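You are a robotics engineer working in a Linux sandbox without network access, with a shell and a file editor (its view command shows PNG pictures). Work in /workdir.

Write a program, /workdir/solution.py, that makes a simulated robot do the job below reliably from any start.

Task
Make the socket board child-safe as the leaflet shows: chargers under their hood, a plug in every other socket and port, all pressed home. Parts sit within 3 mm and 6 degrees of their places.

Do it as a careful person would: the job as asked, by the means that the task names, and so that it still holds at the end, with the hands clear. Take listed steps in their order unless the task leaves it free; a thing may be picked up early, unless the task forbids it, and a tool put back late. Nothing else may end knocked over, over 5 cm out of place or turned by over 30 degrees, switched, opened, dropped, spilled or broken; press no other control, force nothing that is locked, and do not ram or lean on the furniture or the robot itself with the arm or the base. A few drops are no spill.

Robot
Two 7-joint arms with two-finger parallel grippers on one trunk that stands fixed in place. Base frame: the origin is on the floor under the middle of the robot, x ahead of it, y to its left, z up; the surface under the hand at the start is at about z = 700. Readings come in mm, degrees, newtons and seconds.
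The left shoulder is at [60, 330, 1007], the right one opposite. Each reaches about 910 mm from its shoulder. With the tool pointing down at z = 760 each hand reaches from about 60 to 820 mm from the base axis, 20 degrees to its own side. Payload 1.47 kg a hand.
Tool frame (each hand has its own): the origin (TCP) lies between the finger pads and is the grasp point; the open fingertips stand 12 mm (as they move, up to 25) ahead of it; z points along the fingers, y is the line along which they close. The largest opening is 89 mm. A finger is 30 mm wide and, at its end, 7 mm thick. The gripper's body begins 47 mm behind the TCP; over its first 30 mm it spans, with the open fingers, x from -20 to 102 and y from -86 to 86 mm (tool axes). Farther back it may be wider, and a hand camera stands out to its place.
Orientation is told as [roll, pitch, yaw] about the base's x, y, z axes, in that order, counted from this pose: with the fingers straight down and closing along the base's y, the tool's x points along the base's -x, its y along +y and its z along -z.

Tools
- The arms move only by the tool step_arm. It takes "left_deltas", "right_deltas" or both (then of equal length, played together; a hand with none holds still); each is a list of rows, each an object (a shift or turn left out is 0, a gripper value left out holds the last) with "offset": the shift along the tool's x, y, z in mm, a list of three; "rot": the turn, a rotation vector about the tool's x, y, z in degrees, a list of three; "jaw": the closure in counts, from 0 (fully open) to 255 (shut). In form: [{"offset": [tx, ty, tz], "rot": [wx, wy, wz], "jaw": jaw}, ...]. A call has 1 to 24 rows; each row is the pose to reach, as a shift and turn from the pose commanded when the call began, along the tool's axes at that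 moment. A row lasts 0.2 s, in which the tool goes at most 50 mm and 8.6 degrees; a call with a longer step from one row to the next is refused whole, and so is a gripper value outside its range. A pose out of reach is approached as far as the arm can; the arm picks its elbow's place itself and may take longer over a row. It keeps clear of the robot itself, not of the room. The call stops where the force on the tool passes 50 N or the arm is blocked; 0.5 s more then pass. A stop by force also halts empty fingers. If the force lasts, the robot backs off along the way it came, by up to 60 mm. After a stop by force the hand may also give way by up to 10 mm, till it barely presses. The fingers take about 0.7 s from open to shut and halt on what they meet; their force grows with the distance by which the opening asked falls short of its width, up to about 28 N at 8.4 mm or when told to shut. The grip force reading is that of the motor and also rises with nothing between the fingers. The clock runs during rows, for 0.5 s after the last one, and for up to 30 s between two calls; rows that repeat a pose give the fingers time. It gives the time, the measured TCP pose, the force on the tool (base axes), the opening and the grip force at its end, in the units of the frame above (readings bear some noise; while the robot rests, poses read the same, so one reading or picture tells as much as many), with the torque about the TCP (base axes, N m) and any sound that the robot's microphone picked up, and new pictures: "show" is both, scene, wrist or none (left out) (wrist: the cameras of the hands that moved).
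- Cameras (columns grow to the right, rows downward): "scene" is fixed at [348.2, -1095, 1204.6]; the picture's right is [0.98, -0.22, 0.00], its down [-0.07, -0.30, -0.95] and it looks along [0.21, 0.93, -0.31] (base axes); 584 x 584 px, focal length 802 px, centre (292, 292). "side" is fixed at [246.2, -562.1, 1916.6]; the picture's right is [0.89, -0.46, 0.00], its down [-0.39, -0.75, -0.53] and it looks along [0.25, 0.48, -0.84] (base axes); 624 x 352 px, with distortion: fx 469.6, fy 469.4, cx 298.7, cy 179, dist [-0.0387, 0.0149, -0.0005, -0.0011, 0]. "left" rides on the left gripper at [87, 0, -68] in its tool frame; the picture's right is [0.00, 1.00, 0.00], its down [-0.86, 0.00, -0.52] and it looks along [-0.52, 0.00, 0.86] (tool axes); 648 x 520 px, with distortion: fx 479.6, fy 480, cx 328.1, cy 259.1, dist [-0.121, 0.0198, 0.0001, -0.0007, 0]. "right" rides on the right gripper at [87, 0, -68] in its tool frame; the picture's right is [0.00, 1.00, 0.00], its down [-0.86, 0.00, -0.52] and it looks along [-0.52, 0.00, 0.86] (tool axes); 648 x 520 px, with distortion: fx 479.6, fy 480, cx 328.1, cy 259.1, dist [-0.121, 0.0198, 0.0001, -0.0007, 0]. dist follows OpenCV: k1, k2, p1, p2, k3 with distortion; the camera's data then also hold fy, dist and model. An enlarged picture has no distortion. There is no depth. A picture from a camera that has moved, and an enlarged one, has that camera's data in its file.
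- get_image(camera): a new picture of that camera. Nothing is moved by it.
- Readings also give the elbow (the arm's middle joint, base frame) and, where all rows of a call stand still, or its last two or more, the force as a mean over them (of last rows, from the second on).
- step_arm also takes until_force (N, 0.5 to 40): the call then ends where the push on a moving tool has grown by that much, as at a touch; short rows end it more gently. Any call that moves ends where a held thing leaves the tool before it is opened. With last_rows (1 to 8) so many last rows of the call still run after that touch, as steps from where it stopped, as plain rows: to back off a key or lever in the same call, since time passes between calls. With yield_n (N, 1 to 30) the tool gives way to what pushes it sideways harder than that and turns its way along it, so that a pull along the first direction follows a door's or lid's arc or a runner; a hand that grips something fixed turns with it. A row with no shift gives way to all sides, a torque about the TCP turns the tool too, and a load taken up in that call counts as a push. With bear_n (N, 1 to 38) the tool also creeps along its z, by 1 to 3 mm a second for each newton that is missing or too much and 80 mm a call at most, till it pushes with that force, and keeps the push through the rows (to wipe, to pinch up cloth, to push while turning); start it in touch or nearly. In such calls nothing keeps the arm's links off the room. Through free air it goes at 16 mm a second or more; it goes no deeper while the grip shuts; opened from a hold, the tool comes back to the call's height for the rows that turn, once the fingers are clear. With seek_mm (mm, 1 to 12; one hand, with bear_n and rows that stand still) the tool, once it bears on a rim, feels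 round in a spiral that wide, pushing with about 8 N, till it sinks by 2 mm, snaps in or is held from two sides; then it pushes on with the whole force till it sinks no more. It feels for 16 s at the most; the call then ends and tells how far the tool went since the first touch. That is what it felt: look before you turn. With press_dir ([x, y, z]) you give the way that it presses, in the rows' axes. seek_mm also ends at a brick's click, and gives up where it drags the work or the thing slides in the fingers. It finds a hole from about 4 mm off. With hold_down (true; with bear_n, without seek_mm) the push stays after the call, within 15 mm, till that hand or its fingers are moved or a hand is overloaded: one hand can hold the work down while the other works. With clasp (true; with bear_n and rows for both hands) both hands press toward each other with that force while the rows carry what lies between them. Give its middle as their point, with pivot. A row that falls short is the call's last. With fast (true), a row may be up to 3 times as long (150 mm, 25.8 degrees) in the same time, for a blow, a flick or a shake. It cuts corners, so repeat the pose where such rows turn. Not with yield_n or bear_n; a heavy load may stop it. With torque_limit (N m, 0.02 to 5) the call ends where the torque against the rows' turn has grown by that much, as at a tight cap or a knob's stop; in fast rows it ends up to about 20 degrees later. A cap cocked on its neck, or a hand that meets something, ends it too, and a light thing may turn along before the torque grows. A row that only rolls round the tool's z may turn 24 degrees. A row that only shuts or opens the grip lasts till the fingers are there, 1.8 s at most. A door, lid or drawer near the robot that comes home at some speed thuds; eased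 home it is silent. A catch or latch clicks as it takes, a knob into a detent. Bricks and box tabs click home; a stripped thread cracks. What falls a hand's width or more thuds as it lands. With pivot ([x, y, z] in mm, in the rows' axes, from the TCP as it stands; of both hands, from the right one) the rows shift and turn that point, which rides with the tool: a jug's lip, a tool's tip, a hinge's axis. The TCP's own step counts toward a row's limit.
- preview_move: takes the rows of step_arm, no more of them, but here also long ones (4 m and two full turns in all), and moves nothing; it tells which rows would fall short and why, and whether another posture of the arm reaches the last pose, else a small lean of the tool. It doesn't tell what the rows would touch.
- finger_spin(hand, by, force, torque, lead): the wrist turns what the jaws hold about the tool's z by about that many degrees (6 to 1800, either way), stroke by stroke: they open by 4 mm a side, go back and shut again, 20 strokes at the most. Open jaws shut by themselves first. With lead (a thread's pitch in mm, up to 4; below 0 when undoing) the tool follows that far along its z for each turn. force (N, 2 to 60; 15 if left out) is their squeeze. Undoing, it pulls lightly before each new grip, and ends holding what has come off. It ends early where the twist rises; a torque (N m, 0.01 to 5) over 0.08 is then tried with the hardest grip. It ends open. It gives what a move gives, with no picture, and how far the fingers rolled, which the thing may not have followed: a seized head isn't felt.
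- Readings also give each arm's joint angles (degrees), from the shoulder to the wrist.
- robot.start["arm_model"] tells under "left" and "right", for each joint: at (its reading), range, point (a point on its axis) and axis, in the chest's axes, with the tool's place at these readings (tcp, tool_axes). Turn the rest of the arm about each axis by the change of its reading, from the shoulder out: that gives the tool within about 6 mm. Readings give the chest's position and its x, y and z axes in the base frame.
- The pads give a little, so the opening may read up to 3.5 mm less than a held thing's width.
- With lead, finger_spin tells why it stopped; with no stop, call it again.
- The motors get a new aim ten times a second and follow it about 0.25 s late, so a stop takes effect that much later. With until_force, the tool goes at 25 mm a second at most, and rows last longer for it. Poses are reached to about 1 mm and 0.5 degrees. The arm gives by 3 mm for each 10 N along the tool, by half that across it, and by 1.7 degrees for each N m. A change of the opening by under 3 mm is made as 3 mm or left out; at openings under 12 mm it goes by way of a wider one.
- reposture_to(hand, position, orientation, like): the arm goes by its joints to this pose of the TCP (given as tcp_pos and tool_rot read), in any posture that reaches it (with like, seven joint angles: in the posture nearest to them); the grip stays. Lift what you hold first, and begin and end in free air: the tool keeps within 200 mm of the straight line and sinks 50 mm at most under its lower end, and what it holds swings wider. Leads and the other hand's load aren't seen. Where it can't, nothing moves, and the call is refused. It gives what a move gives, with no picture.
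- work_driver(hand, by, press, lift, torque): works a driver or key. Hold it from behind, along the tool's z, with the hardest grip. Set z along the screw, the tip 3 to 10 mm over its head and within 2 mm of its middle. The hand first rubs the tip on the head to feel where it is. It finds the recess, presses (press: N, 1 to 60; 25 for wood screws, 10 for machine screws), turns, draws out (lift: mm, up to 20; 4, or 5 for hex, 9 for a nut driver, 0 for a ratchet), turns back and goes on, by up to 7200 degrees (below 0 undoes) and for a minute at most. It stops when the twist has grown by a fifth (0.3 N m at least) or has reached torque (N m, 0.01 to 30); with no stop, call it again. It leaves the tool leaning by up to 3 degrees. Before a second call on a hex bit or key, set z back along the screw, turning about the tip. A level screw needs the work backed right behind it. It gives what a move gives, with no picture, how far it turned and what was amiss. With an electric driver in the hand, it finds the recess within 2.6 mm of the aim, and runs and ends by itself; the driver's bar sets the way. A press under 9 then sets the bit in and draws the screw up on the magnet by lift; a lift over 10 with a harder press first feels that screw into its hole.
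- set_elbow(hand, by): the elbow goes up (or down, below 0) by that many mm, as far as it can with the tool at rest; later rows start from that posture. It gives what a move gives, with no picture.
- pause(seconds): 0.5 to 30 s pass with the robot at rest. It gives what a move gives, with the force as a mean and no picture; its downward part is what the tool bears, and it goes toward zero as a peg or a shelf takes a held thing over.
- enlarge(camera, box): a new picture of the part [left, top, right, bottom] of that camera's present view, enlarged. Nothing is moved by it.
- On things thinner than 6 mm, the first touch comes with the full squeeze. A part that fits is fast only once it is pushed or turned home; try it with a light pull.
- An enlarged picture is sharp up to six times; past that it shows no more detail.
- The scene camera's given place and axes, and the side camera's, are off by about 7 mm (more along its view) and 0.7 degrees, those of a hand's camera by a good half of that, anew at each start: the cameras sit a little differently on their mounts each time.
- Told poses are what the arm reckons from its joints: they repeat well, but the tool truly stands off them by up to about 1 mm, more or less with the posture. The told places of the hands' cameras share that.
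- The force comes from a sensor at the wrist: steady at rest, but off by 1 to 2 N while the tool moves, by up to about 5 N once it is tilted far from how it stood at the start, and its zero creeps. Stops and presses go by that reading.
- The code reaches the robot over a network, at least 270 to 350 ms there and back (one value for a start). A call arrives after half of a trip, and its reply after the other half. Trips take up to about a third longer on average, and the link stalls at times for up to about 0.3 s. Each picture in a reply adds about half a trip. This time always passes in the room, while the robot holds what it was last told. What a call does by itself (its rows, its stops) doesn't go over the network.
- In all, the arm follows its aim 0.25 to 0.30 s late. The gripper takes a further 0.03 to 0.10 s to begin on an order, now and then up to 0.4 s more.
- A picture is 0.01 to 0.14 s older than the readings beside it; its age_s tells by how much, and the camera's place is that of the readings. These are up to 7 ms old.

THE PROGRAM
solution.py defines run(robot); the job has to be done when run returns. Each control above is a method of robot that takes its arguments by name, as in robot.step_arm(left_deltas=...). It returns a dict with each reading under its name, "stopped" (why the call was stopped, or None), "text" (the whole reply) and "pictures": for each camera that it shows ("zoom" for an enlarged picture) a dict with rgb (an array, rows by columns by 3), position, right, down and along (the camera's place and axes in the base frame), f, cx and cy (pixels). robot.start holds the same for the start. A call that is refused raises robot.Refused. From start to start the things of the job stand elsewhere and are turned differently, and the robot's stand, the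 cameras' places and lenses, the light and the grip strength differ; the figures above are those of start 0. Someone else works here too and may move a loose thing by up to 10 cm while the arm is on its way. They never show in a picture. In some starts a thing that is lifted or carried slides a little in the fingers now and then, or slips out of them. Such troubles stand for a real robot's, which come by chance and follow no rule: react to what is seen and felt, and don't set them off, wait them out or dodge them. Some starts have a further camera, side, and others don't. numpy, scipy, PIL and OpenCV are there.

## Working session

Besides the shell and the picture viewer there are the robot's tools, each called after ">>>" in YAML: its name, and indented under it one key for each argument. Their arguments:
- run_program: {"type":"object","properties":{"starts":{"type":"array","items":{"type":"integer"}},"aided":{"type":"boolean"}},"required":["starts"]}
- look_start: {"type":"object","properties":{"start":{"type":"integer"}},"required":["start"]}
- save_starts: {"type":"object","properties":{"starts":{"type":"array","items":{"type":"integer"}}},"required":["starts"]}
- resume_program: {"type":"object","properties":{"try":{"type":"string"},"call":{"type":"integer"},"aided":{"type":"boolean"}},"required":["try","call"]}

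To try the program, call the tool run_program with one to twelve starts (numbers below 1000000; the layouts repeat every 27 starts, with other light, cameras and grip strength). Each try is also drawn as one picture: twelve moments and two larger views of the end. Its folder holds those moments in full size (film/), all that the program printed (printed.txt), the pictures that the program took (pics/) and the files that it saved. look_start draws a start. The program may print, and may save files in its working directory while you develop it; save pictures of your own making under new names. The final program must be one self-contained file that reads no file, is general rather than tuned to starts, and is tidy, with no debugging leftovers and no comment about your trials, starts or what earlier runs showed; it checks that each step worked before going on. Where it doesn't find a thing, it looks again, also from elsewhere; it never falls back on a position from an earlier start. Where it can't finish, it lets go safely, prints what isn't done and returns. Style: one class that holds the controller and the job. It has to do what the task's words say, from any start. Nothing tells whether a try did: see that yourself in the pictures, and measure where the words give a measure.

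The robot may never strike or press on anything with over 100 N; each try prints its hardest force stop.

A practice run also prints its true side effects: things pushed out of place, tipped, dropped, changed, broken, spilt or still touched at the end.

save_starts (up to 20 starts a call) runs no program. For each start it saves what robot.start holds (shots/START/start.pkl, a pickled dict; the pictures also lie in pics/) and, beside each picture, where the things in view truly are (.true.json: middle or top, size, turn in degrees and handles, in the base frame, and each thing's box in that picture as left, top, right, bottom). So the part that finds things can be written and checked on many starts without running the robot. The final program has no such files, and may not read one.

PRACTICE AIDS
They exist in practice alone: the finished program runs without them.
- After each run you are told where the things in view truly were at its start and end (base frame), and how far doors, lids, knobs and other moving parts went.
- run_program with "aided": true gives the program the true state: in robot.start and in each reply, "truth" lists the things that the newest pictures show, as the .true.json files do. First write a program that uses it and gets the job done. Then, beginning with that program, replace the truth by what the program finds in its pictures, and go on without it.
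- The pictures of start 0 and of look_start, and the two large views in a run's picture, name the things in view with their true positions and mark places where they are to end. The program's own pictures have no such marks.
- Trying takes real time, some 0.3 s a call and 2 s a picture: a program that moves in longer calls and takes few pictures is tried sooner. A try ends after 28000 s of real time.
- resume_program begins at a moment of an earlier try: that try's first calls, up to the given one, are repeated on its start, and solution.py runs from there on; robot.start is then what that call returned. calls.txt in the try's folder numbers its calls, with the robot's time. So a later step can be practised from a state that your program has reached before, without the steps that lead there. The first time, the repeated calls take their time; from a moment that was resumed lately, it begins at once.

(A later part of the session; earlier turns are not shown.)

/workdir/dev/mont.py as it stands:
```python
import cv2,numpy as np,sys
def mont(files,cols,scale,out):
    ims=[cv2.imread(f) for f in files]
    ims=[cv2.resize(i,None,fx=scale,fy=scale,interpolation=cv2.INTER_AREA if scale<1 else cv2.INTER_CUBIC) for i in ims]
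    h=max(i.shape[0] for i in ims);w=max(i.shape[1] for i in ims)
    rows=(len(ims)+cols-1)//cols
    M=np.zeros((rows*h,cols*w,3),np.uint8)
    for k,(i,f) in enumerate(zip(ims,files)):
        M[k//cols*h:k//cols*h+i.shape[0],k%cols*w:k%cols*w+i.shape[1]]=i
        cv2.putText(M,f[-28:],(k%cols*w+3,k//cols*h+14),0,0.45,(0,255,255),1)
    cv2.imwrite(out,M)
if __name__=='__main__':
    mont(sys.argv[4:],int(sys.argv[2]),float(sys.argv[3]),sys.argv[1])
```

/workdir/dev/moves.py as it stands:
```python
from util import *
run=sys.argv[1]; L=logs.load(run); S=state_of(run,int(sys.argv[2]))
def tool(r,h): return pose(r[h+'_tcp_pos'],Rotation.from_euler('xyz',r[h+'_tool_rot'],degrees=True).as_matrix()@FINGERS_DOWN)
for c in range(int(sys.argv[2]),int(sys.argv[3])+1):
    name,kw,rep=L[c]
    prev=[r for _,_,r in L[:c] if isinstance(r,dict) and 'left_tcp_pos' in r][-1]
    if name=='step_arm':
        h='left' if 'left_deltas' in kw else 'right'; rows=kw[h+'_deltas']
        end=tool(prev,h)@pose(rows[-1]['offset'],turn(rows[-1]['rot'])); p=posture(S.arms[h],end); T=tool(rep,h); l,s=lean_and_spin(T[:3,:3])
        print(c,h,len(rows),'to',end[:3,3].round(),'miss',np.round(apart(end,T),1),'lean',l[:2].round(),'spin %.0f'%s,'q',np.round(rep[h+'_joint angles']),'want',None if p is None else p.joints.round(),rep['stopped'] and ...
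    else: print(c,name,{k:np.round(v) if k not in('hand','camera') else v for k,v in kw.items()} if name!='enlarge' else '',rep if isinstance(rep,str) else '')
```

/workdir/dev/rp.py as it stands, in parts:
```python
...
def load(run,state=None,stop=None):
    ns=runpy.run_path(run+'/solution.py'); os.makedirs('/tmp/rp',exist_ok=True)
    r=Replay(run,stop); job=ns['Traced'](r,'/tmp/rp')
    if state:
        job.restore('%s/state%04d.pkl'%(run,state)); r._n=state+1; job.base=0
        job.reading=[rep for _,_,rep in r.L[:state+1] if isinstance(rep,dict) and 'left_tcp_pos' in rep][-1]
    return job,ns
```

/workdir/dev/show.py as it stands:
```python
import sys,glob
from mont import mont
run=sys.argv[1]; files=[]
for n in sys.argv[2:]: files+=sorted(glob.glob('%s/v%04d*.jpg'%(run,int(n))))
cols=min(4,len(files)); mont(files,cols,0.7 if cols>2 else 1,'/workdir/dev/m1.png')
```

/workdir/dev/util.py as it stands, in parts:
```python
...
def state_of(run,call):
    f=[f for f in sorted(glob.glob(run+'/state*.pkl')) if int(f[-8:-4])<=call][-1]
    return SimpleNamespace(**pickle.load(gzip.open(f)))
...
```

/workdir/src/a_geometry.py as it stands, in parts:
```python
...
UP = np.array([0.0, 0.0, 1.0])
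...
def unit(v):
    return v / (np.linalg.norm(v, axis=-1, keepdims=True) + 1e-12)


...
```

```bash
cd /workdir && grep -v "bear\|\] board\|engage\|line up" runs/016_start11/trace.txt | cut -c1-190 | head -120
```

```text
[2 5] straighten left [  38.  -21.  -16.  124.   -6.   77. -156.]
[4 10] straighten right [  86.  -22.  -51.  115.  -18.   79. -140.]
[20 31] NO ROUTE [ 37.  17.  10. 106. -41.  48. 169.] [ 50.  39.  -5.  67. -16.  67. -42.]
[22 38] straighten left [ 37.  17.  10. 106. -41.  48. 169.]
[30 54] straighten left [ 17.  45.  32.  58. -25.  72.  15.]
[46 71] NO ROUTE [ 13.   2.  22. 127. -41.  37. 161.] [ 39.  35.  -3.  70. -10.  77. -81.]
[48 78] straighten right [ 13.   2.  22. 127. -41.  37. 161.]
[54 88] listed [('three', [753, 375, 739]), ('three', [825, 423, 739]), ('three', [625, 146, 739]), ('three', [871, 309, 739]), ('three', [673, 539, 717]), ('three', [709, 501, 726]), ('two-
[54 88] === deliver three-pin plug [625. 146. 739.]
[56 109] straighten right [ 24.  42.  17.  58. -24.  81.   8.]
[62 116] inspect three-pin plug [625.6, 145.0, 738.1] tilt 1 yaw -5 share 0.89
[62 116] plan left w 12.0 skew 0 seat 4 cost 1.3 pitch 0 end [582.0, -113.4, 756.9] tilt 0 tooltilt 0
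[65 122] before the grasp three-pin plug [625.9, 144.5, 738.5] tilt 1 yaw -5 share 0.98
[69 128] in hand three-pin plug [626.3, 144.7, 777.7] tilt 1 yaw -5 share 0.97 moved [1.0, -1.0, 0.5] [0.1, 0.6, -0.2]
[74 137] in hand three-pin plug [582.3, -112.8, 804.6] tilt 0 yaw -172 share 0.98 moved [0.1, 0.2, -0.1] [-0.2, 0.2, -0.0]
[77 140] in hand three-pin plug [579.2, -114.4, 779.6] tilt 1 yaw -173 share 0.95 moved [0.1, -0.1, 2.8] [-0.1, 0.6, -0.1]
[80 143] in hand three-pin plug [580.9, -114.1, 784.4] tilt 1 yaw -172 share 0.95 moved [-0.1, -0.0, 0.1] [-0.1, -0.9, -0.0]
[89 161] seated three-pin plug [579.3, -113.4, 762.0] tilt 1 yaw -173 share 0.96 [0.49, -0.04, 0.61]
[89 161] === deliver three-pin plug [673. 539. 717.]
[90 161] NO ROUTE [  35.   51.    9.   66.   -9.   63. -128.] [ -8.  22.  -9. 114.  -8.  28. 144.]
[92 170] straighten left [  35.   51.    9.   66.   -9.   63. -128.]
[98 182] inspect three-pin plug [672.9, 539.8, 712.6] tilt 131 yaw 146 share 0.73
[98 182] plan left w 36.0 skew 0 seat None cost 16.5 pitch 135 end [633.3, 161.9, 731.2] tilt 132 tooltilt 3
[101 190] before the grasp three-pin plug [673.2, 540.8, 713.7] tilt 131 yaw 146 share 0.77
[105 197] in hand three-pin plug [673.2, 540.4, 752.9] tilt 131 yaw 146 share 0.75 moved [0.5, -0.2, 0.9] [-0.1, 0.1, 0.2]
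[109 206] STOP stopped in row 10 (left hand): the force on the tool changed by as much as was asked; the commanded pose now lies on the row's line, as far along as the tool got [0.2 0.  0.7]
[117 215] inspect three-pin plug [628.6, 159.3, 728.1] tilt 131 yaw 120 share 0.94
[117 215] plan left w 36.0 skew 0 seat None cost 10.2 pitch 90 end [554.4, 80.0, 731.7] tilt 62 tooltilt 28
[120 223] before the grasp three-pin plug [630.0, 158.8, 729.8] tilt 131 yaw 119 share 0.92
[124 230] in hand three-pin plug [630.5, 158.3, 769.6] tilt 131 yaw 119 share 0.97 moved [0.3, -0.9, 1.2] [0.1, -0.0, 0.2]
[135 247] inspect three-pin plug [549.2, 78.4, 734.3] tilt 61 yaw 90 share 0.81
[135 247] plan right w 24.0 skew 0 seat 2 cost 3.1 pitch 8 end [691.0, -99.5, 757.3] tilt 1 tooltilt 7
[137 255] straighten left [  7.   6.  15. 132.  15.  27.  73.]
[141 262] before the grasp three-pin plug [549.8, 78.8, 735.0] tilt 60 yaw 91 share 0.99
[145 270] in hand three-pin plug [549.6, 76.9, 774.7] tilt 62 yaw 90 share 0.96 moved [2.2, -0.2, 0.9] [-0.7, 2.2, 0.1]
[152 280] SETBACK the arm finds no way to its rest
[162 295] HEARD thud
[163 296] === deliver three-pin plug [709. 501. 726.]
[165 304] straighten right [-163.  103.  104.  166.  -82.   53.    3.]
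[171 312] inspect three-pin plug [710.1, 501.9, 721.5] tilt 51 yaw -10 share 0.81
[171 312] plan left w 24.0 skew 0 seat 3 cost 4.3 pitch 15 end [635.5, -106.5, 756.8] tilt 1 tooltilt 15
[174 318] before the grasp three-pin plug [709.7, 500.8, 722.3] tilt 51 yaw -10 share 0.90
[178 324] in hand three-pin plug [709.0, 499.9, 761.9] tilt 52 yaw -9 share 0.95 moved [0.5, -0.8, 0.1] [0.4, 1.1, 0.0]
[179 324] NO ROUTE [ -64.   61.   51.   90.   -3.   37. -140.] [ 33.  49.   2.  70.  13.  50. 123.]
[186 334] SETBACK the arm finds no way to its rest
[196 351] HEARD thud, thud
[197 352] === deliver three-pin plug [753. 375. 739.]
[199 358] straighten left [-154.   40.  110.  135.    5.   61. -149.]
[203 362] NO ROUTE [ -17.   27.   13.  103.   -1.   32. -130.] [-11.  44.   1.  68.  11.  65. 105.]
[205 369] straighten left [ -17.   27.   13.  103.   -1.   32. -130.]
[208 374] inspect three-pin plug [753.6, 373.7, 737.0] tilt 1 yaw -53 share 0.85
[208 374] plan left w 12.0 skew 0 seat 5 cost 1.4 pitch 0 end [524.3, -120.5, 755.9] tilt 1 tooltilt 1
[211 378] before the grasp three-pin plug [753.0, 374.0, 737.9] tilt 1 yaw -53 share 0.95
[215 385] in hand three-pin plug [752.7, 373.8, 778.3] tilt 0 yaw -53 share 0.96 moved [0.6, -0.8, 0.6] [0.1, 0.6, -0.2]
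[219 390] in hand three-pin plug [522.7, -122.6, 800.2] tilt 1 yaw -173 share 0.98 moved [-0.3, -0.1, 2.8] [-0.0, -0.1, 0.0]
[222 394] in hand three-pin plug [525.1, -120.8, 782.8] tilt 0 yaw -173 share 1.00 moved [-0.0, -0.0, 0.0] [-0.0, 0.0, -0.0]
[229 406] in hand three-pin plug [524.8, -121.0, 789.8] tilt 1 yaw -173 share 0.97 moved [-0.0, -0.0, 0.0] [0.0, -0.2, -0.0]
[232 408] in hand three-pin plug [524.9, -120.9, 782.9] tilt 0 yaw -173 share 0.98 moved [0.1, -0.0, -0.1] [-0.0, -0.0, -0.0]
[241 427] seated three-pin plug [525.9, -118.4, 762.1] tilt 1 yaw -173 share 0.95 [-0.98, -0.01, 1.11]
[241 427] === deliver three-pin plug [825. 423. 739.]
[247 436] inspect three-pin plug [826.1, 422.4, 738.1] tilt 1 yaw -72 share 0.80
[247 436] plan left w 24.0 skew 0 seat 3 cost 3.8 pitch 23 end [636.0, -105.1, 756.8] tilt 0 tooltilt 22
[250 441] before the grasp three-pin plug [826.4, 421.8, 738.7] tilt 1 yaw -72 share 0.98
[254 448] in hand three-pin plug [827.3, 420.0, 778.8] tilt 1 yaw -71 share 0.85 moved [1.1, -0.1, 0.6] [0.4, 0.6, -0.4]
[259 454] in hand three-pin plug [635.7, -105.7, 804.7] tilt 1 yaw -173 share 0.95 moved [0.4, -0.1, -0.6] [0.2, -0.5, -0.2]
[262 457] in hand three-pin plug [634.1, -106.9, 784.2] tilt 1 yaw -173 share 0.94 moved [0.2, -0.1, -0.2] [0.1, 0.1, -0.0]
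[272 475] seated three-pin plug [634.0, -105.3, 762.6] tilt 0 yaw -173 share 1.00 [-0.06, 0.13, 0.66]
[272 475] === deliver three-pin plug [871. 309. 739.]
[278 487] inspect three-pin plug [872.0, 306.4, 737.9] tilt 1 yaw -172 share 0.92
[278 487] plan left w 12.0 skew 0 seat 2 cost 4.9 pitch 30 end [689.6, -98.8, 757.2] tilt 0 tooltilt 30
[281 492] before the grasp three-pin plug [872.3, 306.4, 738.7] tilt 0 yaw -173 share 0.98
[285 499] in hand three-pin plug [872.8, 306.0, 780.3] tilt 3 yaw -172 share 0.91 moved [2.0, -0.5, -1.3] [0.3, 2.4, -0.2]
[289 504] in hand three-pin plug [687.6, -98.1, 805.3] tilt 0 yaw -174 share 0.95 moved [-0.3, -0.1, 0.4] [-0.0, -0.1, 0.1]
[292 508] in hand three-pin plug [688.0, -101.1, 783.4] tilt 1 yaw -174 share 0.98 moved [-0.2, -0.1, 0.5] [-0.0, -0.9, 0.1]
[295 511] in hand three-pin plug [688.7, -99.5, 784.6] tilt 0 yaw -173 share 0.99 moved [-0.1, -0.1, 0.3] [0.0, -0.5, 0.0]
[305 529] seated three-pin plug [689.5, -98.3, 763.5] tilt 0 yaw -173 share 0.99 [-0.25, -0.09, 0.96]
[315 544] straighten left [ 55.  13. -28.  82. -12.  57.  33.]
[324 554] listed [('two-p', [549, -244, 741]), ('two-p', [605, -244, 744]), ('two-p', [660, -244, 744]), ('port ', [586, -320, 743]), ('port ', [540, -319, 746]), ('port ', [633, -320, 745])
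[337 580] straighten right [ 18. -27.  16. 121. -13.  58.  40.]
[349 594] listed [('two-p', [550, -244, 744]), ('two-p', [605, -244, 744]), ('two-p', [660, -244, 744]), ('port ', [541, -319, 744]), ('port ', [633, -319, 743]), ('port ', [587, -319, 745])
[359 620] straighten left [ 21.  12.  12.  82. -23.  59.  39.]
[368 629] listed [('two-p', [551, -244, 740]), ('two-p', [605, -244, 743]), ('two-p', [660, -244, 743]), ('port ', [540, -320, 746]), ('port ', [679, -320, 745]), ('port ', [633, -320, 746])
[381 658] straighten right [ 18. -27.  16. 121. -12.  58.  40.]
[393 672] listed [('two-p', [605, -244, 743]), ('two-p', [550, -244, 743]), ('two-p', [659, -244, 743]), ('port ', [679, -319, 747]), ('port ', [633, -319, 742]), ('port ', [541, -320, 743])
[393 672] === deliver two-pin plug [ 550. -244.  743.]
[394 686] straighten left [  5. -28.  26. 120.  -6.  57.  34.]
[400 695] inspect two-pin plug [549.9, -244.6, 742.7] tilt 1 yaw 90 share 0.86
[400 695] plan right w 12.0 skew 0 seat 0 cost 1.1 pitch 0 end [671.5, -10.2, 757.9] tilt 0 tooltilt 0
[403 703] before the grasp two-pin plug [550.5, -244.6, 743.3] tilt 0 yaw 90 share 0.85
[407 710] in hand two-pin plug [549.6, -244.4, 782.9] tilt 1 yaw 90 share 0.68 moved [0.3, -0.1, 0.5] [-0.1, -0.6, 0.0]
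[411 714] in hand two-pin plug [668.9, -10.6, 804.5] tilt 1 yaw -173 share 0.95 moved [0.3, -0.0, -0.1] [-0.2, 0.8, 0.1]
[414 718] in hand two-pin plug [670.4, -11.7, 784.2] tilt 0 yaw -173 share 0.93 moved [0.0, -0.1, -0.0] [-0.1, 0.0, 0.0]
[421 730] in hand two-pin plug [669.5, -11.7, 790.3] tilt 0 yaw -173 share 0.97 moved [-0.0, -0.1, 0.0] [-0.1, -0.0, -0.0]
[424 732] in hand two-pin plug [671.0, -11.7, 786.0] tilt 0 yaw -173 share 0.98 moved [0.0, -0.0, -0.0] [-0.0, 0.1, -0.0]
[433 749] seated two-pin plug [670.9, -11.4, 764.6] tilt 0 yaw -173 share 0.90 [-0.34, 0.07, 0.77]
[433 749] === deliver two-pin plug [ 605. -244.  743.]
[439 756] inspect two-pin plug [605.1, -244.3, 743.0] tilt 1 yaw 90 share 0.85
[439 756] plan right w 12.0 skew 0 seat 1 cost 1.2 pitch 0 end [628.9, -16.3, 757.5] tilt 0 tooltilt 0
[442 762] before the grasp two-pin plug [605.5, -244.8, 743.1] tilt 1 yaw 90 share 0.74
[446 768] in hand two-pin plug [604.6, -244.8, 782.9] tilt 1 yaw 90 share 0.70 moved [0.1, -0.2, 0.3] [0.0, -0.1, -0.0]
[450 773] in hand two-pin plug [628.5, -16.7, 804.5] tilt 1 yaw -174 share 0.97 moved [0.5, -0.0, -0.3] [-0.1, 0.4, 0.0]
[453 777] in hand two-pin plug [627.9, -17.0, 780.6] tilt 1 yaw -173 share 0.99 moved [-0.1, -0.1, 3.5] [0.0, 0.1, -0.1]
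[456 779] in hand two-pin plug [627.2, -16.5, 783.7] tilt 1 yaw -173 share 0.96 moved [0.0, -0.0, -0.0] [-0.1, -0.1, -0.0]
[465 795] seated two-pin plug [627.7, -16.5, 764.2] tilt 1 yaw -173 share 0.92 [-0.45, -0.01, 0.75]
[465 795] === deliver two-pin plug [ 659. -244.  743.]
[471 803] inspect two-pin plug [660.0, -244.4, 742.5] tilt 1 yaw 90 share 0.90
[471 803] plan right w 12.0 skew 0 seat 2 cost 1.2 pitch 0 end [585.5, -21.7, 757.1] tilt 0 tooltilt 0
[474 810] before the grasp two-pin plug [660.3, -244.1, 742.6] tilt 0 yaw 90 share 0.79
[478 816] in hand two-pin plug [659.7, -243.7, 782.1] tilt 1 yaw 90 share 0.68 moved [0.6, -0.2, 0.8] [-0.0, -0.9, 0.0]
[482 821] in hand two-pin plug [585.0, -22.4, 804.6] tilt 0 yaw -173 share 1.00 moved [1.2, -0.1, -1.4] [-0.2, 0.3, 0.0]
[485 824] in hand two-pin plug [584.1, -22.3, 784.0] tilt 0 yaw -173 share 0.99 moved [-0.0, -0.0, 0.0] [-0.1, 0.0, -0.0]
[494 840] seated two-pin plug [584.1, -23.0, 764.3] tilt 1 yaw -173 share 0.98 [-0.54, 0.03, 0.83]
[494 840] === deliver port plug [ 541. -320.  743.]
[500 847] inspect port plug [540.8, -319.4, 742.5] tilt 4 yaw 89 share 0.75
[500 847] plan right w 13.0 skew 0 seat 1 cost 1.5 pitch 0 end [510.1, -32.2, 757.0] tilt 0 tooltilt 0
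[503 852] before the grasp port plug [540.9, -319.2, 742.6] tilt 3 yaw 89 share 0.78
[507 859] in hand port plug [540.0, -319.6, 782.2] tilt 4 yaw 89 share 0.60 moved [1.1, 0.0, 0.8] [-0.2, -0.8, 0.2]
[511 864] in hand port plug [508.9, -31.6, 796.3] tilt 0 yaw 7 share 0.40 moved [-0.3, -0.0, 0.1] [-0.1, 0.0, 0.1]
[514 868] in hand port plug [509.0, -31.3, 777.1] tilt 1 yaw 7 share 0.60 moved [0.3, 0.4, -0.4] [-0.4, -0.3, 0.2]
[522 882] seated port plug [509.6, -31.9, 762.5] tilt 0 yaw 8 share 0.49 [0.16, 0.33, -0.26]
```

View /workdir/runs/016_start11/film.png

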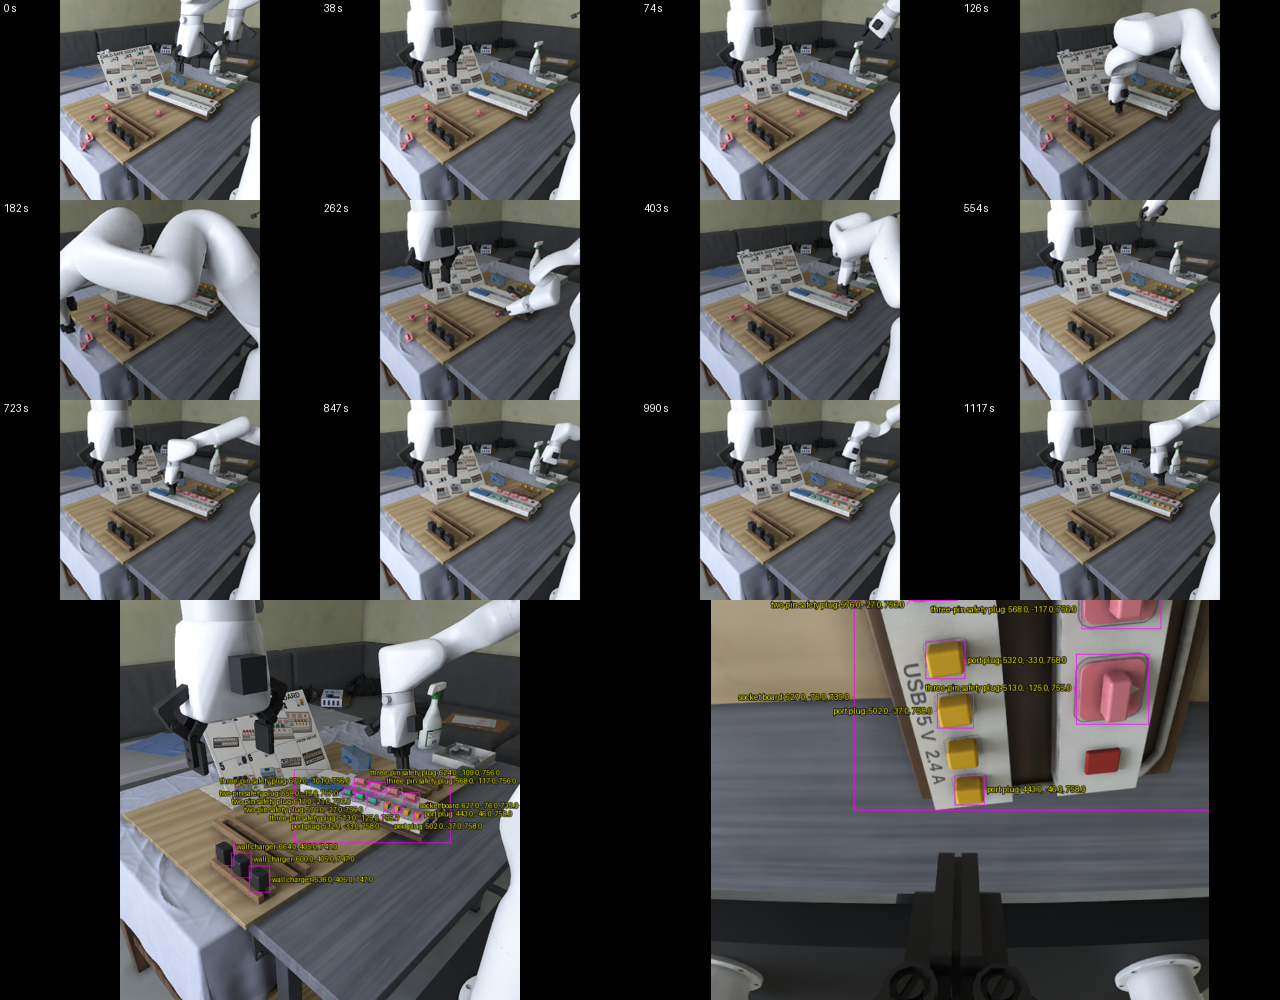

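```bash
cd /workdir/dev && python - <<'E'
from util import *
L=logs.load('../runs/016_start11')
for c,(name,kw,rep) in enumerate(L):
    if name=='reposture_to' and isinstance(rep,str):
        h=kw['hand']; prev=[r for _,_,r in L[:c] if isinstance(r,dict) and 'left_tcp_pos' in r][-1]
        print(c,h,np.round(prev[h+'_tcp_pos']),np.round(prev[h+'_joint angles']),rep)
    if name=='preview_move' and (isinstance(rep,str) or 'every' not in rep['text']):
        print(c,len(list(kw.values())[0]),rep if isinstance(rep,str) else rep['text'][:420])
E
python moves.py ../runs/016_start11 141 163 | cut -c1-200 | grep -v "preview\|enlarge"; tail -n +121 <(grep -v "bear\|\] board\|engage\|line up" ../runs/016_start11/trace.txt) | cut -c1-170
```

```text
20 13 left hand would fall short: row 13 (row 13: joint 7 at its end (1 is at the shoulder); short by 2.0 mm and 108.0 degrees; another posture of the arm reaches the last pose)
46 15 right hand would fall short: row 13, 14, 15 (row 13: joint 7 at its end (1 is at the shoulder); short by 2.0 mm and 94.0 degrees; another posture of the arm reaches the last pose)
90 21 left hand would fall short: row 12, 13, 14, 15, 16, 17, 18, 19, 20, 21 (row 12: joint 7 at its end (1 is at the shoulder); short by 9.0 mm and 117.0 degrees; another posture of the arm reaches the last pose)
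147 right [ 461. -105. 1066.] [-102.   34.  148.  143.  -78.   52.   89.] REFUSED it found no way there; nothing moved
149 right [ 431. -313. 1082.] [-124.   77.  142.  159.  -77.   58.   54.] REFUSED it found no way there; nothing moved
151 right [ 414. -417. 1090.] [-133.   92.  136.  158.  -74.   62.   32.] REFUSED it found no way there; nothing moved
154 right [ 407. -469. 1115.] [-135.   95.  136.  151.  -70.   66.   23.] REFUSED it found no way there; nothing moved
156 right [ 403. -496. 1106.] [-136.   97.  133.  151.  -71.   66.   19.] REFUSED it found no way there; nothing moved
158 right [ 401. -509. 1102.] [-137.   98.  132.  150.  -71.   66.   17.] REFUSED it found no way there; nothing moved
179 15 left hand would fall short: row 13, 14, 15 (row 13: joint 7 at its end (1 is at the shoulder); short by 7.0 mm and 54.0 degrees; another posture of the arm reaches the last pose)
181 left [ 547.  517. 1069.] [-113.   26.   90.  106.   16.   64. -140.] REFUSED it found no way there; nothing moved
183 left [ 474.  518. 1084.] [-140.   30.  111.  116.   14.   68. -140.] REFUSED it found no way there; nothing moved
185 left [ 437.  519. 1092.] [-149.   35.  118.  119.   11.   70. -139.] REFUSED it found no way there; nothing moved
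188 left [ 419.  519. 1116.] [-152.   37.  122.  118.   10.   75. -137.] REFUSED it found no way there; nothing moved
190 left [ 409.  520. 1108.] [-154.   39.  122.  120.    9.   74. -137.] REFUSED it found no way there; nothing moved
192 left [ 405.  520. 1104.] [-155.   39.  122.  121.    8.   74. -137.] REFUSED it found no way there; nothing moved
203 16 left hand would fall short: row 12, 13, 14, 15, 16 (row 12: joint 7 at its end (1 is at the shoulder); short by 1.0 mm and 99.0 degrees; another posture of the arm reaches the last pose)
618 15 right hand would fall short: row 13, 14, 15 (row 13: joint 7 at its end (1 is at the shoulder); short by 1.0 mm and 99.0 degrees; another posture of the arm reaches the last pose)
142 right 8 to [527.  77. 749.] miss [1.8 0.4] lean [  0. -53.] spin -179 q [-103.  -46.  147.  109.  -91.   20.  144.] want [  50.   40.   -1.  109. -103.   38.  141.] None
143 right 1 to [527.  75. 748.] miss [0.5 0. ] lean [  0. -53.] spin -179 q [-103.  -46.  147.  109.  -91.   20.  144.] want [  52.   40.   -3.  109. -102.   36.  141.] None
144 right 4 to [526.  75. 788.] miss [1.  0.1] lean [  0. -53.] spin -179 q [-101.  -40.  145.  112.  -87.   20.  137.] want [  47.   34.    2.  112. -100.   38.  135.] None
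146 right 9 to [ 462. -104. 1067.] miss [2.  0.4] lean [  0. -53.] spin -179 q [-102.   34.  148.  143.  -78.   52.   89.] want [ 16. -30.  17. 146. -49.  25.  72.] None
147 reposture_to {'hand': 'right', 'position': array([ 400., -520., 1100.]), 'orientation': array([  0.,   0., 180.]), 'like': array([-33., -17.,   3., 112.,   1.,  84., -30.])} REFUSED it found no wa
148 right 5 to [ 430. -314. 1082.] miss [1.3 0.1] lean [  0. -53.] spin -179 q [-124.   77.  142.  159.  -77.   58.   54.] want [  2. -58.   0. 167.  -5.  19.   6.] None
149 reposture_to {'hand': 'right', 'position': array([ 400., -520., 1100.]), 'orientation': array([  0.,   0., 180.]), 'like': array([-33., -17.,   3., 112.,   1.,  84., -30.])} REFUSED it found no wa
150 right 3 to [ 415. -417. 1090.] miss [0.6 0. ] lean [  0. -53.] spin -179 q [-133.   92.  136.  158.  -74.   62.   32.] want [-14. -59.  -4. 163.  26.  26. -36.] None
151 reposture_to {'hand': 'right', 'position': array([ 400., -520., 1100.]), 'orientation': array([  0.,   0., 180.]), 'like': array([-33., -17.,   3., 112.,   1.,  84., -30.])} REFUSED it found no wa
152 right 2 to [ 407. -470. 1094.] miss [0.7 0.1] lean [  0. -53.] spin -179 q [-136.   97.  133.  154.  -73.   64.   23.] want [-24. -54.  -5. 159.  37.  32. -54.] None
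153 right 3 to [ 407. -469. 1114.] miss [0.7 0.1] lean [  0. -53.] spin -179 q [-135.   95.  136.  151.  -70.   66.   23.] want [-24. -54.  -5. 156.  35.  35. -51.] None
154 reposture_to {'hand': 'right', 'position': array([ 400., -520., 1100.]), 'orientation': array([  0.,   0., 180.]), 'like': array([-33., -17.,   3., 112.,   1.,  84., -30.])} REFUSED it found no wa
155 right 1 to [ 403. -496. 1107.] miss [0.8 0.1] lean [  0. -53.] spin -179 q [-136.   97.  133.  151.  -71.   66.   19.] want [-29. -51.  -6. 154.  40.  37. -60.] None
156 reposture_to {'hand': 'right', 'position': array([ 400., -520., 1100.]), 'orientation': array([  0.,   0., 180.]), 'like': array([-33., -17.,   3., 112.,   1.,  84., -30.])} REFUSED it found no wa
157 right 1 to [ 401. -509. 1102.] miss [0.2 0.2] lean [  0. -53.] spin -179 q [-137.   98.  132.  150.  -71.   66.   17.] want [-30. -49.  -8. 154.  41.  37. -63.] None
158 reposture_to {'hand': 'right', 'position': array([ 400., -520., 1100.]), 'orientation': array([  0.,   0., 180.]), 'like': array([-33., -17.,   3., 112.,   1.,  84., -30.])} REFUSED it found no wa
159 right 1 to [ 400. -515. 1100.] miss [0.6 0.1] lean [  0. -53.] spin -179 q [-138.   99.  131.  150.  -71.   67.   16.] want [-33. -48.  -7. 153.  44.  39. -66.] None
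160 right 24 to [ 400. -515.  984.] miss [0.7 0.1] lean [  0. -53.] spin -179 q [-153.  100.  106.  162.  -86.   53.   10.] want [-16. -41. -18. 165.  59.  18. -87.] None
161 right 7 to [ 400. -515.  950.] miss [0.3 0. ] lean [  0. -53.] spin -179 q [-156.  101.   98.  163.  -93.   50.    9.] want [ -15.  -35.  -18.  164.   77.   18. -105.] None
162 right 1 to [ 400. -515.  950.] miss [0.3 0. ] lean [  0. -53.] spin -179 q [-156.  101.   98.  163.  -93.   50.    9.] want [ -16.  -35.  -18.  164.   77.   18. -105.] None
163 right 3 to [ 372. -516.  972.] miss [0.6 0.1] lean [  0. -53.] spin -179 q [-163.  103.  104.  166.  -82.   53.    3.] want [-30. -45. -12. 168.  63.  27. -93.] None
[522 882] === deliver port plug [ 587. -319.  743.]
[528 890] inspect port plug [586.8, -319.7, 742.6] tilt 1 yaw 90 share 0.73
[528 890] plan right w 13.0 skew 0 seat 3 cost 1.5 pitch 0 end [450.0, -39.9, 756.3] tilt 0 tooltilt 0
[531 894] before the grasp port plug [587.1, -319.5, 743.0] tilt 2 yaw 90 share 0.94
[535 901] in hand port plug [586.0, -319.4, 782.2] tilt 1 yaw 91 share 0.97 moved [0.4, -0.2, 0.9] [0.2, 1.5, -0.1]
[539 906] in hand port plug [449.8, -39.3, 796.0] tilt 1 yaw 7 share 0.64 moved [-0.4, -0.1, 0.4] [0.1, -0.1, -0.1]
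[542 909] in hand port plug [449.4, -39.8, 777.3] tilt 0 yaw 7 share 0.63 moved [0.0, -0.0, -0.0] [0.1, -0.2, -0.0]
[550 922] seated port plug [448.1, -41.1, 762.4] tilt 0 yaw 7 share 0.54 [-0.08, 0.42, -0.33]
[550 922] === deliver port plug [ 633. -319.  742.]
[556 930] inspect port plug [632.8, -319.6, 742.6] tilt 1 yaw 90 share 0.72
[556 930] plan right w 18.0 skew 0 seat 0 cost 2.1 pitch 0 end [537.5, -29.7, 757.2] tilt 0 tooltilt 0
[559 935] before the grasp port plug [633.2, -320.3, 742.3] tilt 1 yaw 90 share 0.62
[563 942] in hand port plug [633.0, -321.1, 783.5] tilt 2 yaw 90 share 0.61 moved [1.0, -0.1, -1.2] [0.1, -2.6, -0.1]
[567 948] in hand port plug [535.1, -30.6, 795.7] tilt 0 yaw -172 share 0.99 moved [-1.0, 0.0, 1.1] [-0.0, -0.2, -0.1]
[570 951] in hand port plug [536.2, -31.1, 776.9] tilt 0 yaw -172 share 1.00 moved [-0.0, -0.0, -0.1] [-0.0, 0.1, -0.0]
[578 965] seated port plug [537.4, -31.4, 765.6] tilt 1 yaw -172 share 0.49 [0.11, 0.19, 2.75]
[581 968] seated port plug [537.3, -31.2, 764.9] tilt 1 yaw -172 share 0.48 [0.13, 0.24, 1.97]
[592 983] seated port plug [537.3, -31.1, 764.6] tilt 0 yaw -172 share 0.48 [0.1, 0.11, 1.47]
[592 983] === deliver port plug [ 679. -319.  747.]
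[598 990] inspect port plug [678.7, -319.7, 742.1] tilt 5 yaw 90 share 0.80
[598 990] plan right w 18.0 skew 0 seat 2 cost 2.1 pitch 0 end [477.9, -39.1, 756.7] tilt 0 tooltilt 0
[601 995] before the grasp port plug [679.2, -319.3, 742.3] tilt 5 yaw 90 share 0.49
[605 1002] in hand port plug [677.9, -322.9, 778.6] tilt 37 yaw 90 share 0.80 moved [5.9, -0.0, 4.2] [0.1, -31.7, -0.1]
[605 1002] SETBACK no free seat can be reached with the port plug held so
[611 1012] === deliver port plug [ 679. -323.  739.]
[618 1018] NO ROUTE [ 40.  21. -32. 120. -32.  26. 166.] [  7.  35.   1.  84. -14.  63. -75.]
[620 1026] straighten right [ 40.  21. -32. 120. -32.  26. 166.]
[623 1031] inspect port plug [678.4, -320.0, 742.3] tilt 2 yaw 90 share 0.70
[623 1031] plan right w 18.0 skew 0 seat 2 cost 2.0 pitch 0 end [477.9, -39.1, 756.7] tilt 0 tooltilt 0
[627 1041] before the grasp port plug [678.6, -320.1, 742.2] tilt 1 yaw 90 share 0.60
[631 1048] in hand port plug [677.1, -320.0, 783.1] tilt 1 yaw 90 share 0.58 moved [0.4, 0.1, -0.6] [-0.2, -2.3, 0.1]
[635 1053] in hand port plug [476.3, -39.5, 797.4] tilt 0 yaw -173 share 0.96 moved [-0.6, -0.0, 0.8] [-0.2, -0.3, 0.1]
[638 1056] in hand port plug [475.4, -40.4, 776.7] tilt 1 yaw -172 share 0.95 moved [-0.1, -0.0, -0.0] [-0.1, 0.1, 0.1]
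[646 1071] seated port plug [476.4, -40.0, 768.7] tilt 1 yaw -172 share 0.45 [-0.01, 0.67, 6.28]
[649 1074] seated port plug [476.2, -40.4, 772.3] tilt 0 yaw -172 share 0.41 [-0.02, -0.29, 9.84]
[661 1090] seated port plug [476.1, -41.0, 766.1] tilt 1 yaw -172 share 0.47 [0.14, 0.27, 3.43]
[671 1104] seated port plug [476.1, -40.9, 765.9] tilt 1 yaw -172 share 0.46 [0.09, 0.32, 3.15]
[680 1117] SETBACK the port plug is not seated
```

```bash
cd /workdir/dev && python show.py ../runs/016_start11 511 522 578 598 601 605 646 649 661 407 503 && grep -A14 "^\[638 " ../runs/016_start11/trace.txt | cut -c1-150
```

```text
[638 1056] in hand port plug [475.4, -40.4, 776.7] tilt 1 yaw -172 share 0.95 moved [-0.1, -0.0, -0.0] [-0.1, 0.1, 0.1]
[638 1056] board lost
[638 1056] line up 0.8 0.3
[639 1060] engage -2.8 [-0.5, -0.1, 2.8]
[640 1062] bear 3.0 [-0.5, -0.2, 5.3] None
[640 1062] engage -4.3 [-0.5, -0.2, 5.3]
[641 1064] bear 5.6 [-0.2, -0.2, 6.4] snap
[642 1066] bear 5.6 [-5.1, -3.9, 18.1] None
[643 1067] bear -12.0 [0.7, 1.0, -5.0] None
[646 1071] board lost
[646 1071] seated port plug [476.4, -40.0, 768.7] tilt 1 yaw -172 share 0.45 [-0.01, 0.67, 6.28]
[649 1074] board 0.76 22 [-0.01, 0.72, 0.04] [-0.0, -0.01, 0.29]
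[649 1074] seated port plug [476.2, -40.4, 772.3] tilt 0 yaw -172 share 0.41 [-0.02, -0.29, 9.84]
[653 1080] bear 5.6 [0.2, 0.0, -0.1] None
[654 1082] bear 5.6 [-1.3, -2.3, 6.3] None
[655 1084] bear 5.6 [-4.5, -3.4, 15.1] None
[656 1086] bear 3.4 [-5.2, -3.5, 21.0] None
```

View /workdir/dev/m1.png

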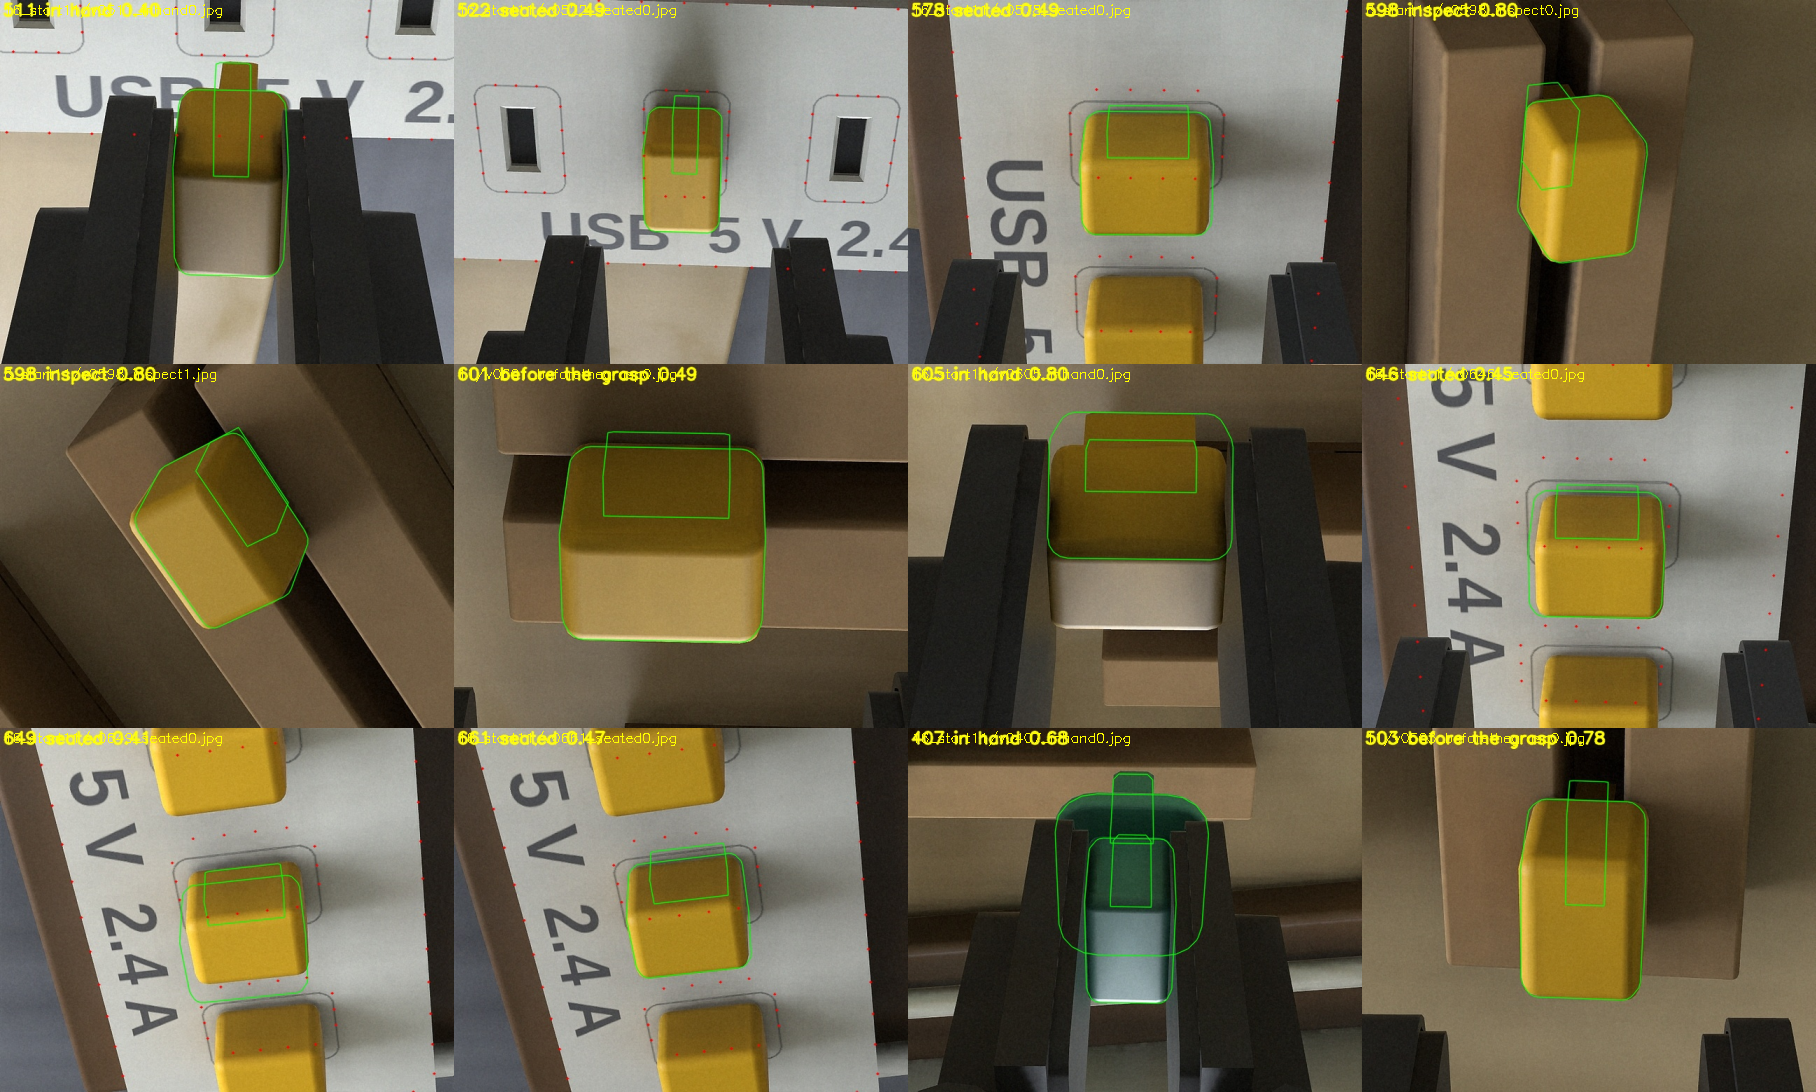

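```bash
cd /workdir/dev && awk -F'[][ ]' '($2>=219 && $2<=241)||($2>=414 && $2<=430)' ../runs/016_start11/trace.txt | cut -c1-130; python - <<'E'
from util import *
import re
L=logs.load('../runs/016_start11'); S=state_of('../runs/016_start11',100)
prev=None
rows=[]
for l in open('../runs/016_start11/trace.txt'):
    m=re.match(r'\[(\d+) \d+\] bear (\S+) (\[.*\])',l)
    if m:
        c=int(m[1]); F=np.array(eval(m[3])); h='left' if 'left_deltas' in L[c][1] else 'right'
        p=np.array(L[c][2][h+'_tcp_pos']); r=unit((p-S.arms[h].shoulder)*[1,1,0]); t=np.cross(UP,r)
        if F[2]>13: print(c,h[0],'r %.0f'%np.linalg.norm((p-S.arms[h].shoulder)[:2]),m[2],np.round([F@r,F@t,F[2]],1),end=' | ')
E
```

```text
[219 390] in hand three-pin plug [522.7, -122.6, 800.2] tilt 1 yaw -173 share 0.98 moved [-0.3, -0.1, 2.8] [-0.0, -0.1, 0.0]
[221 394] board 1.00 131 [-0.07, 0.0, -0.15] [0.01, -0.02, -0.0]
[222 394] in hand three-pin plug [525.1, -120.8, 782.8] tilt 0 yaw -173 share 1.00 moved [-0.0, -0.0, 0.0] [-0.0, 0.0, -0.0]
[222 394] board 1.00 18 [-0.0, 0.08, -0.01] [-0.0, 0.0, 0.01]
[222 394] line up 1.1 0.2
[223 398] engage -0.0 [-0.4, 0.7, 5.8]
[224 399] bear 2.9 [-1.9, 2.4, 10.1] None
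[224 399] engage -0.1 [-1.9, 2.4, 10.1]
[225 401] bear -0.1 [-0.5, 1.0, 9.4] None
[225 401] engage -0.0 [-0.5, 1.0, 9.4]
[226 403] bear 0.4 [-0.5, 0.8, 9.4] None
[227 404] bear -5.9 [0.8, -0.4, 2.4] None
[229 406] in hand three-pin plug [524.8, -121.0, 789.8] tilt 1 yaw -173 share 0.97 moved [-0.0, -0.0, 0.0] [0.0, -0.2, -0.0]
[231 408] board 1.00 132 [-0.16, -0.1, 0.18] [-0.0, -0.0, -0.03]
[232 408] in hand three-pin plug [524.9, -120.9, 782.9] tilt 0 yaw -173 share 0.98 moved [0.1, -0.0, -0.1] [-0.0, -0.0, -0.0]
[232 408] board 0.90 18 [-0.0, 0.05, -0.01] [-0.0, 0.0, 0.01]
[232 408] line up 0.5 0.2
[234 417] STOP stopped in row 1 (left hand): it sank and bears again, or is held from two sides; the commanded pose is now the mea
[234 417] engage -11.8 [-1.0, -0.4, 1.0]
[235 419] bear 5.6 [-3.8, 3.2, 9.7] None
[236 420] bear 5.6 [-3.4, 3.1, 14.0] None
[237 422] bear 5.6 [-2.9, 2.8, 15.6] snap
[238 424] bear -10.2 [2.1, -2.3, 1.1] None
[241 427] board 1.00 33 [0.71, -0.9, -0.1] [-0.01, 0.02, -0.18]
[241 427] seated three-pin plug [525.9, -118.4, 762.1] tilt 1 yaw -173 share 0.95 [-0.98, -0.01, 1.11]
[241 427] === deliver three-pin plug [825. 423. 739.]
[414 718] in hand two-pin plug [670.4, -11.7, 784.2] tilt 0 yaw -173 share 0.93 moved [0.0, -0.1, -0.0] [-0.1, 0.0, 0.0]
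[414 718] board 1.00 23 [0.13, 0.03, 0.04] [-0.0, -0.0, 0.01]
[414 718] line up 0.7 0.1
[415 721] engage 0.1 [-0.6, -0.5, 5.0]
[416 723] bear 3.0 [-2.6, -1.7, 9.0] None
[416 723] engage 0.1 [-2.6, -1.7, 9.0]
[417 725] bear 0.7 [-1.3, -0.6, 9.9] None
[417 725] engage 0.1 [-1.3, -0.6, 9.9]
[418 726] bear 0.1 [-1.3, -0.7, 9.8] None
[419 728] bear -6.2 [0.7, 0.4, 2.8] None
[421 730] in hand two-pin plug [669.5, -11.7, 790.3] tilt 0 yaw -173 share 0.97 moved [-0.0, -0.1, 0.0] [-0.1, -0.0, -0.0]
[423 732] board 0.98 125 [-0.02, -0.1, 0.07] [-0.01, 0.01, 0.0]
[424 732] in hand two-pin plug [671.0, -11.7, 786.0] tilt 0 yaw -173 share 0.98 moved [0.0, -0.0, -0.0] [-0.0, 0.1, -0.0]
[424 732] board 1.00 23 [0.12, 0.14, 0.03] [-0.0, -0.0, 0.0]
[424 732] line up 1.5 0.4
[426 739] STOP stopped in row 1 (right hand): it sank and bears again, or is held from two sides; the commanded pose is now the me
[426 739] engage -10.8 [0.6, 0.0, 0.9]
[427 741] bear 5.6 [-3.5, -2.2, 7.8] None
[428 742] bear 5.6 [-5.4, -3.1, 14.7] None
[429 744] bear 5.6 [-1.7, -1.2, 14.5] snap
[430 746] bear -9.5 [3.7, 2.9, 1.1] None
84 l r 684 5.6 [-5.2 -0.  15.9] | 85 l r 684 5.6 [-2.3  0.  16.1] | 236 l r 649 5.6 [-4.6 -0.1 14. ] | 237 l r 649 5.6 [-4.   0.  15.6] | 268 l r 720 5.6 [-5.1 -0.2 18.5] | 301 l r 756 5.6 [-4.1  0.2 16.5] | 428 r r 689 5.6 [-6.2 -0.3 14.7] | 429 r r 688 5.6 [-2.1 -0.3 14.5] | 460 r r 649 5.6 [-4.4 -0.2 14.8] | 461 r r 649 5.6 [-1.9  0.3 15.6] | 489 r r 607 5.6 [-5.5 -0.6 15.5] | 490 r r 607 5.6 [-2.6 -0.  16.5] | 518 r r 540 5.0 [-2.2  0.  13.2] | 546 r r 485 5.6 [-3.9  0.1 15.1] | 574 r r 561 5.6 [-5.7 -0.4 14.6] | 586 r r 562 5.6 [-5.3  0.2 16.1] | 587 r r 562 2.7 [-6.3 -0.6 20.7] | 642 r r 506 5.6 [-6.4 -0.3 18.1] | 655 r r 505 5.6 [-5.6 -0.2 15.1] | 656 r r 505 3.4 [-6.3  0.1 21.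 ] | 666 r r 506 5.6 [-6.7  0.  17.1] | 676 r r 505 5.6 [-6.9  0.2 17.1] | 
```

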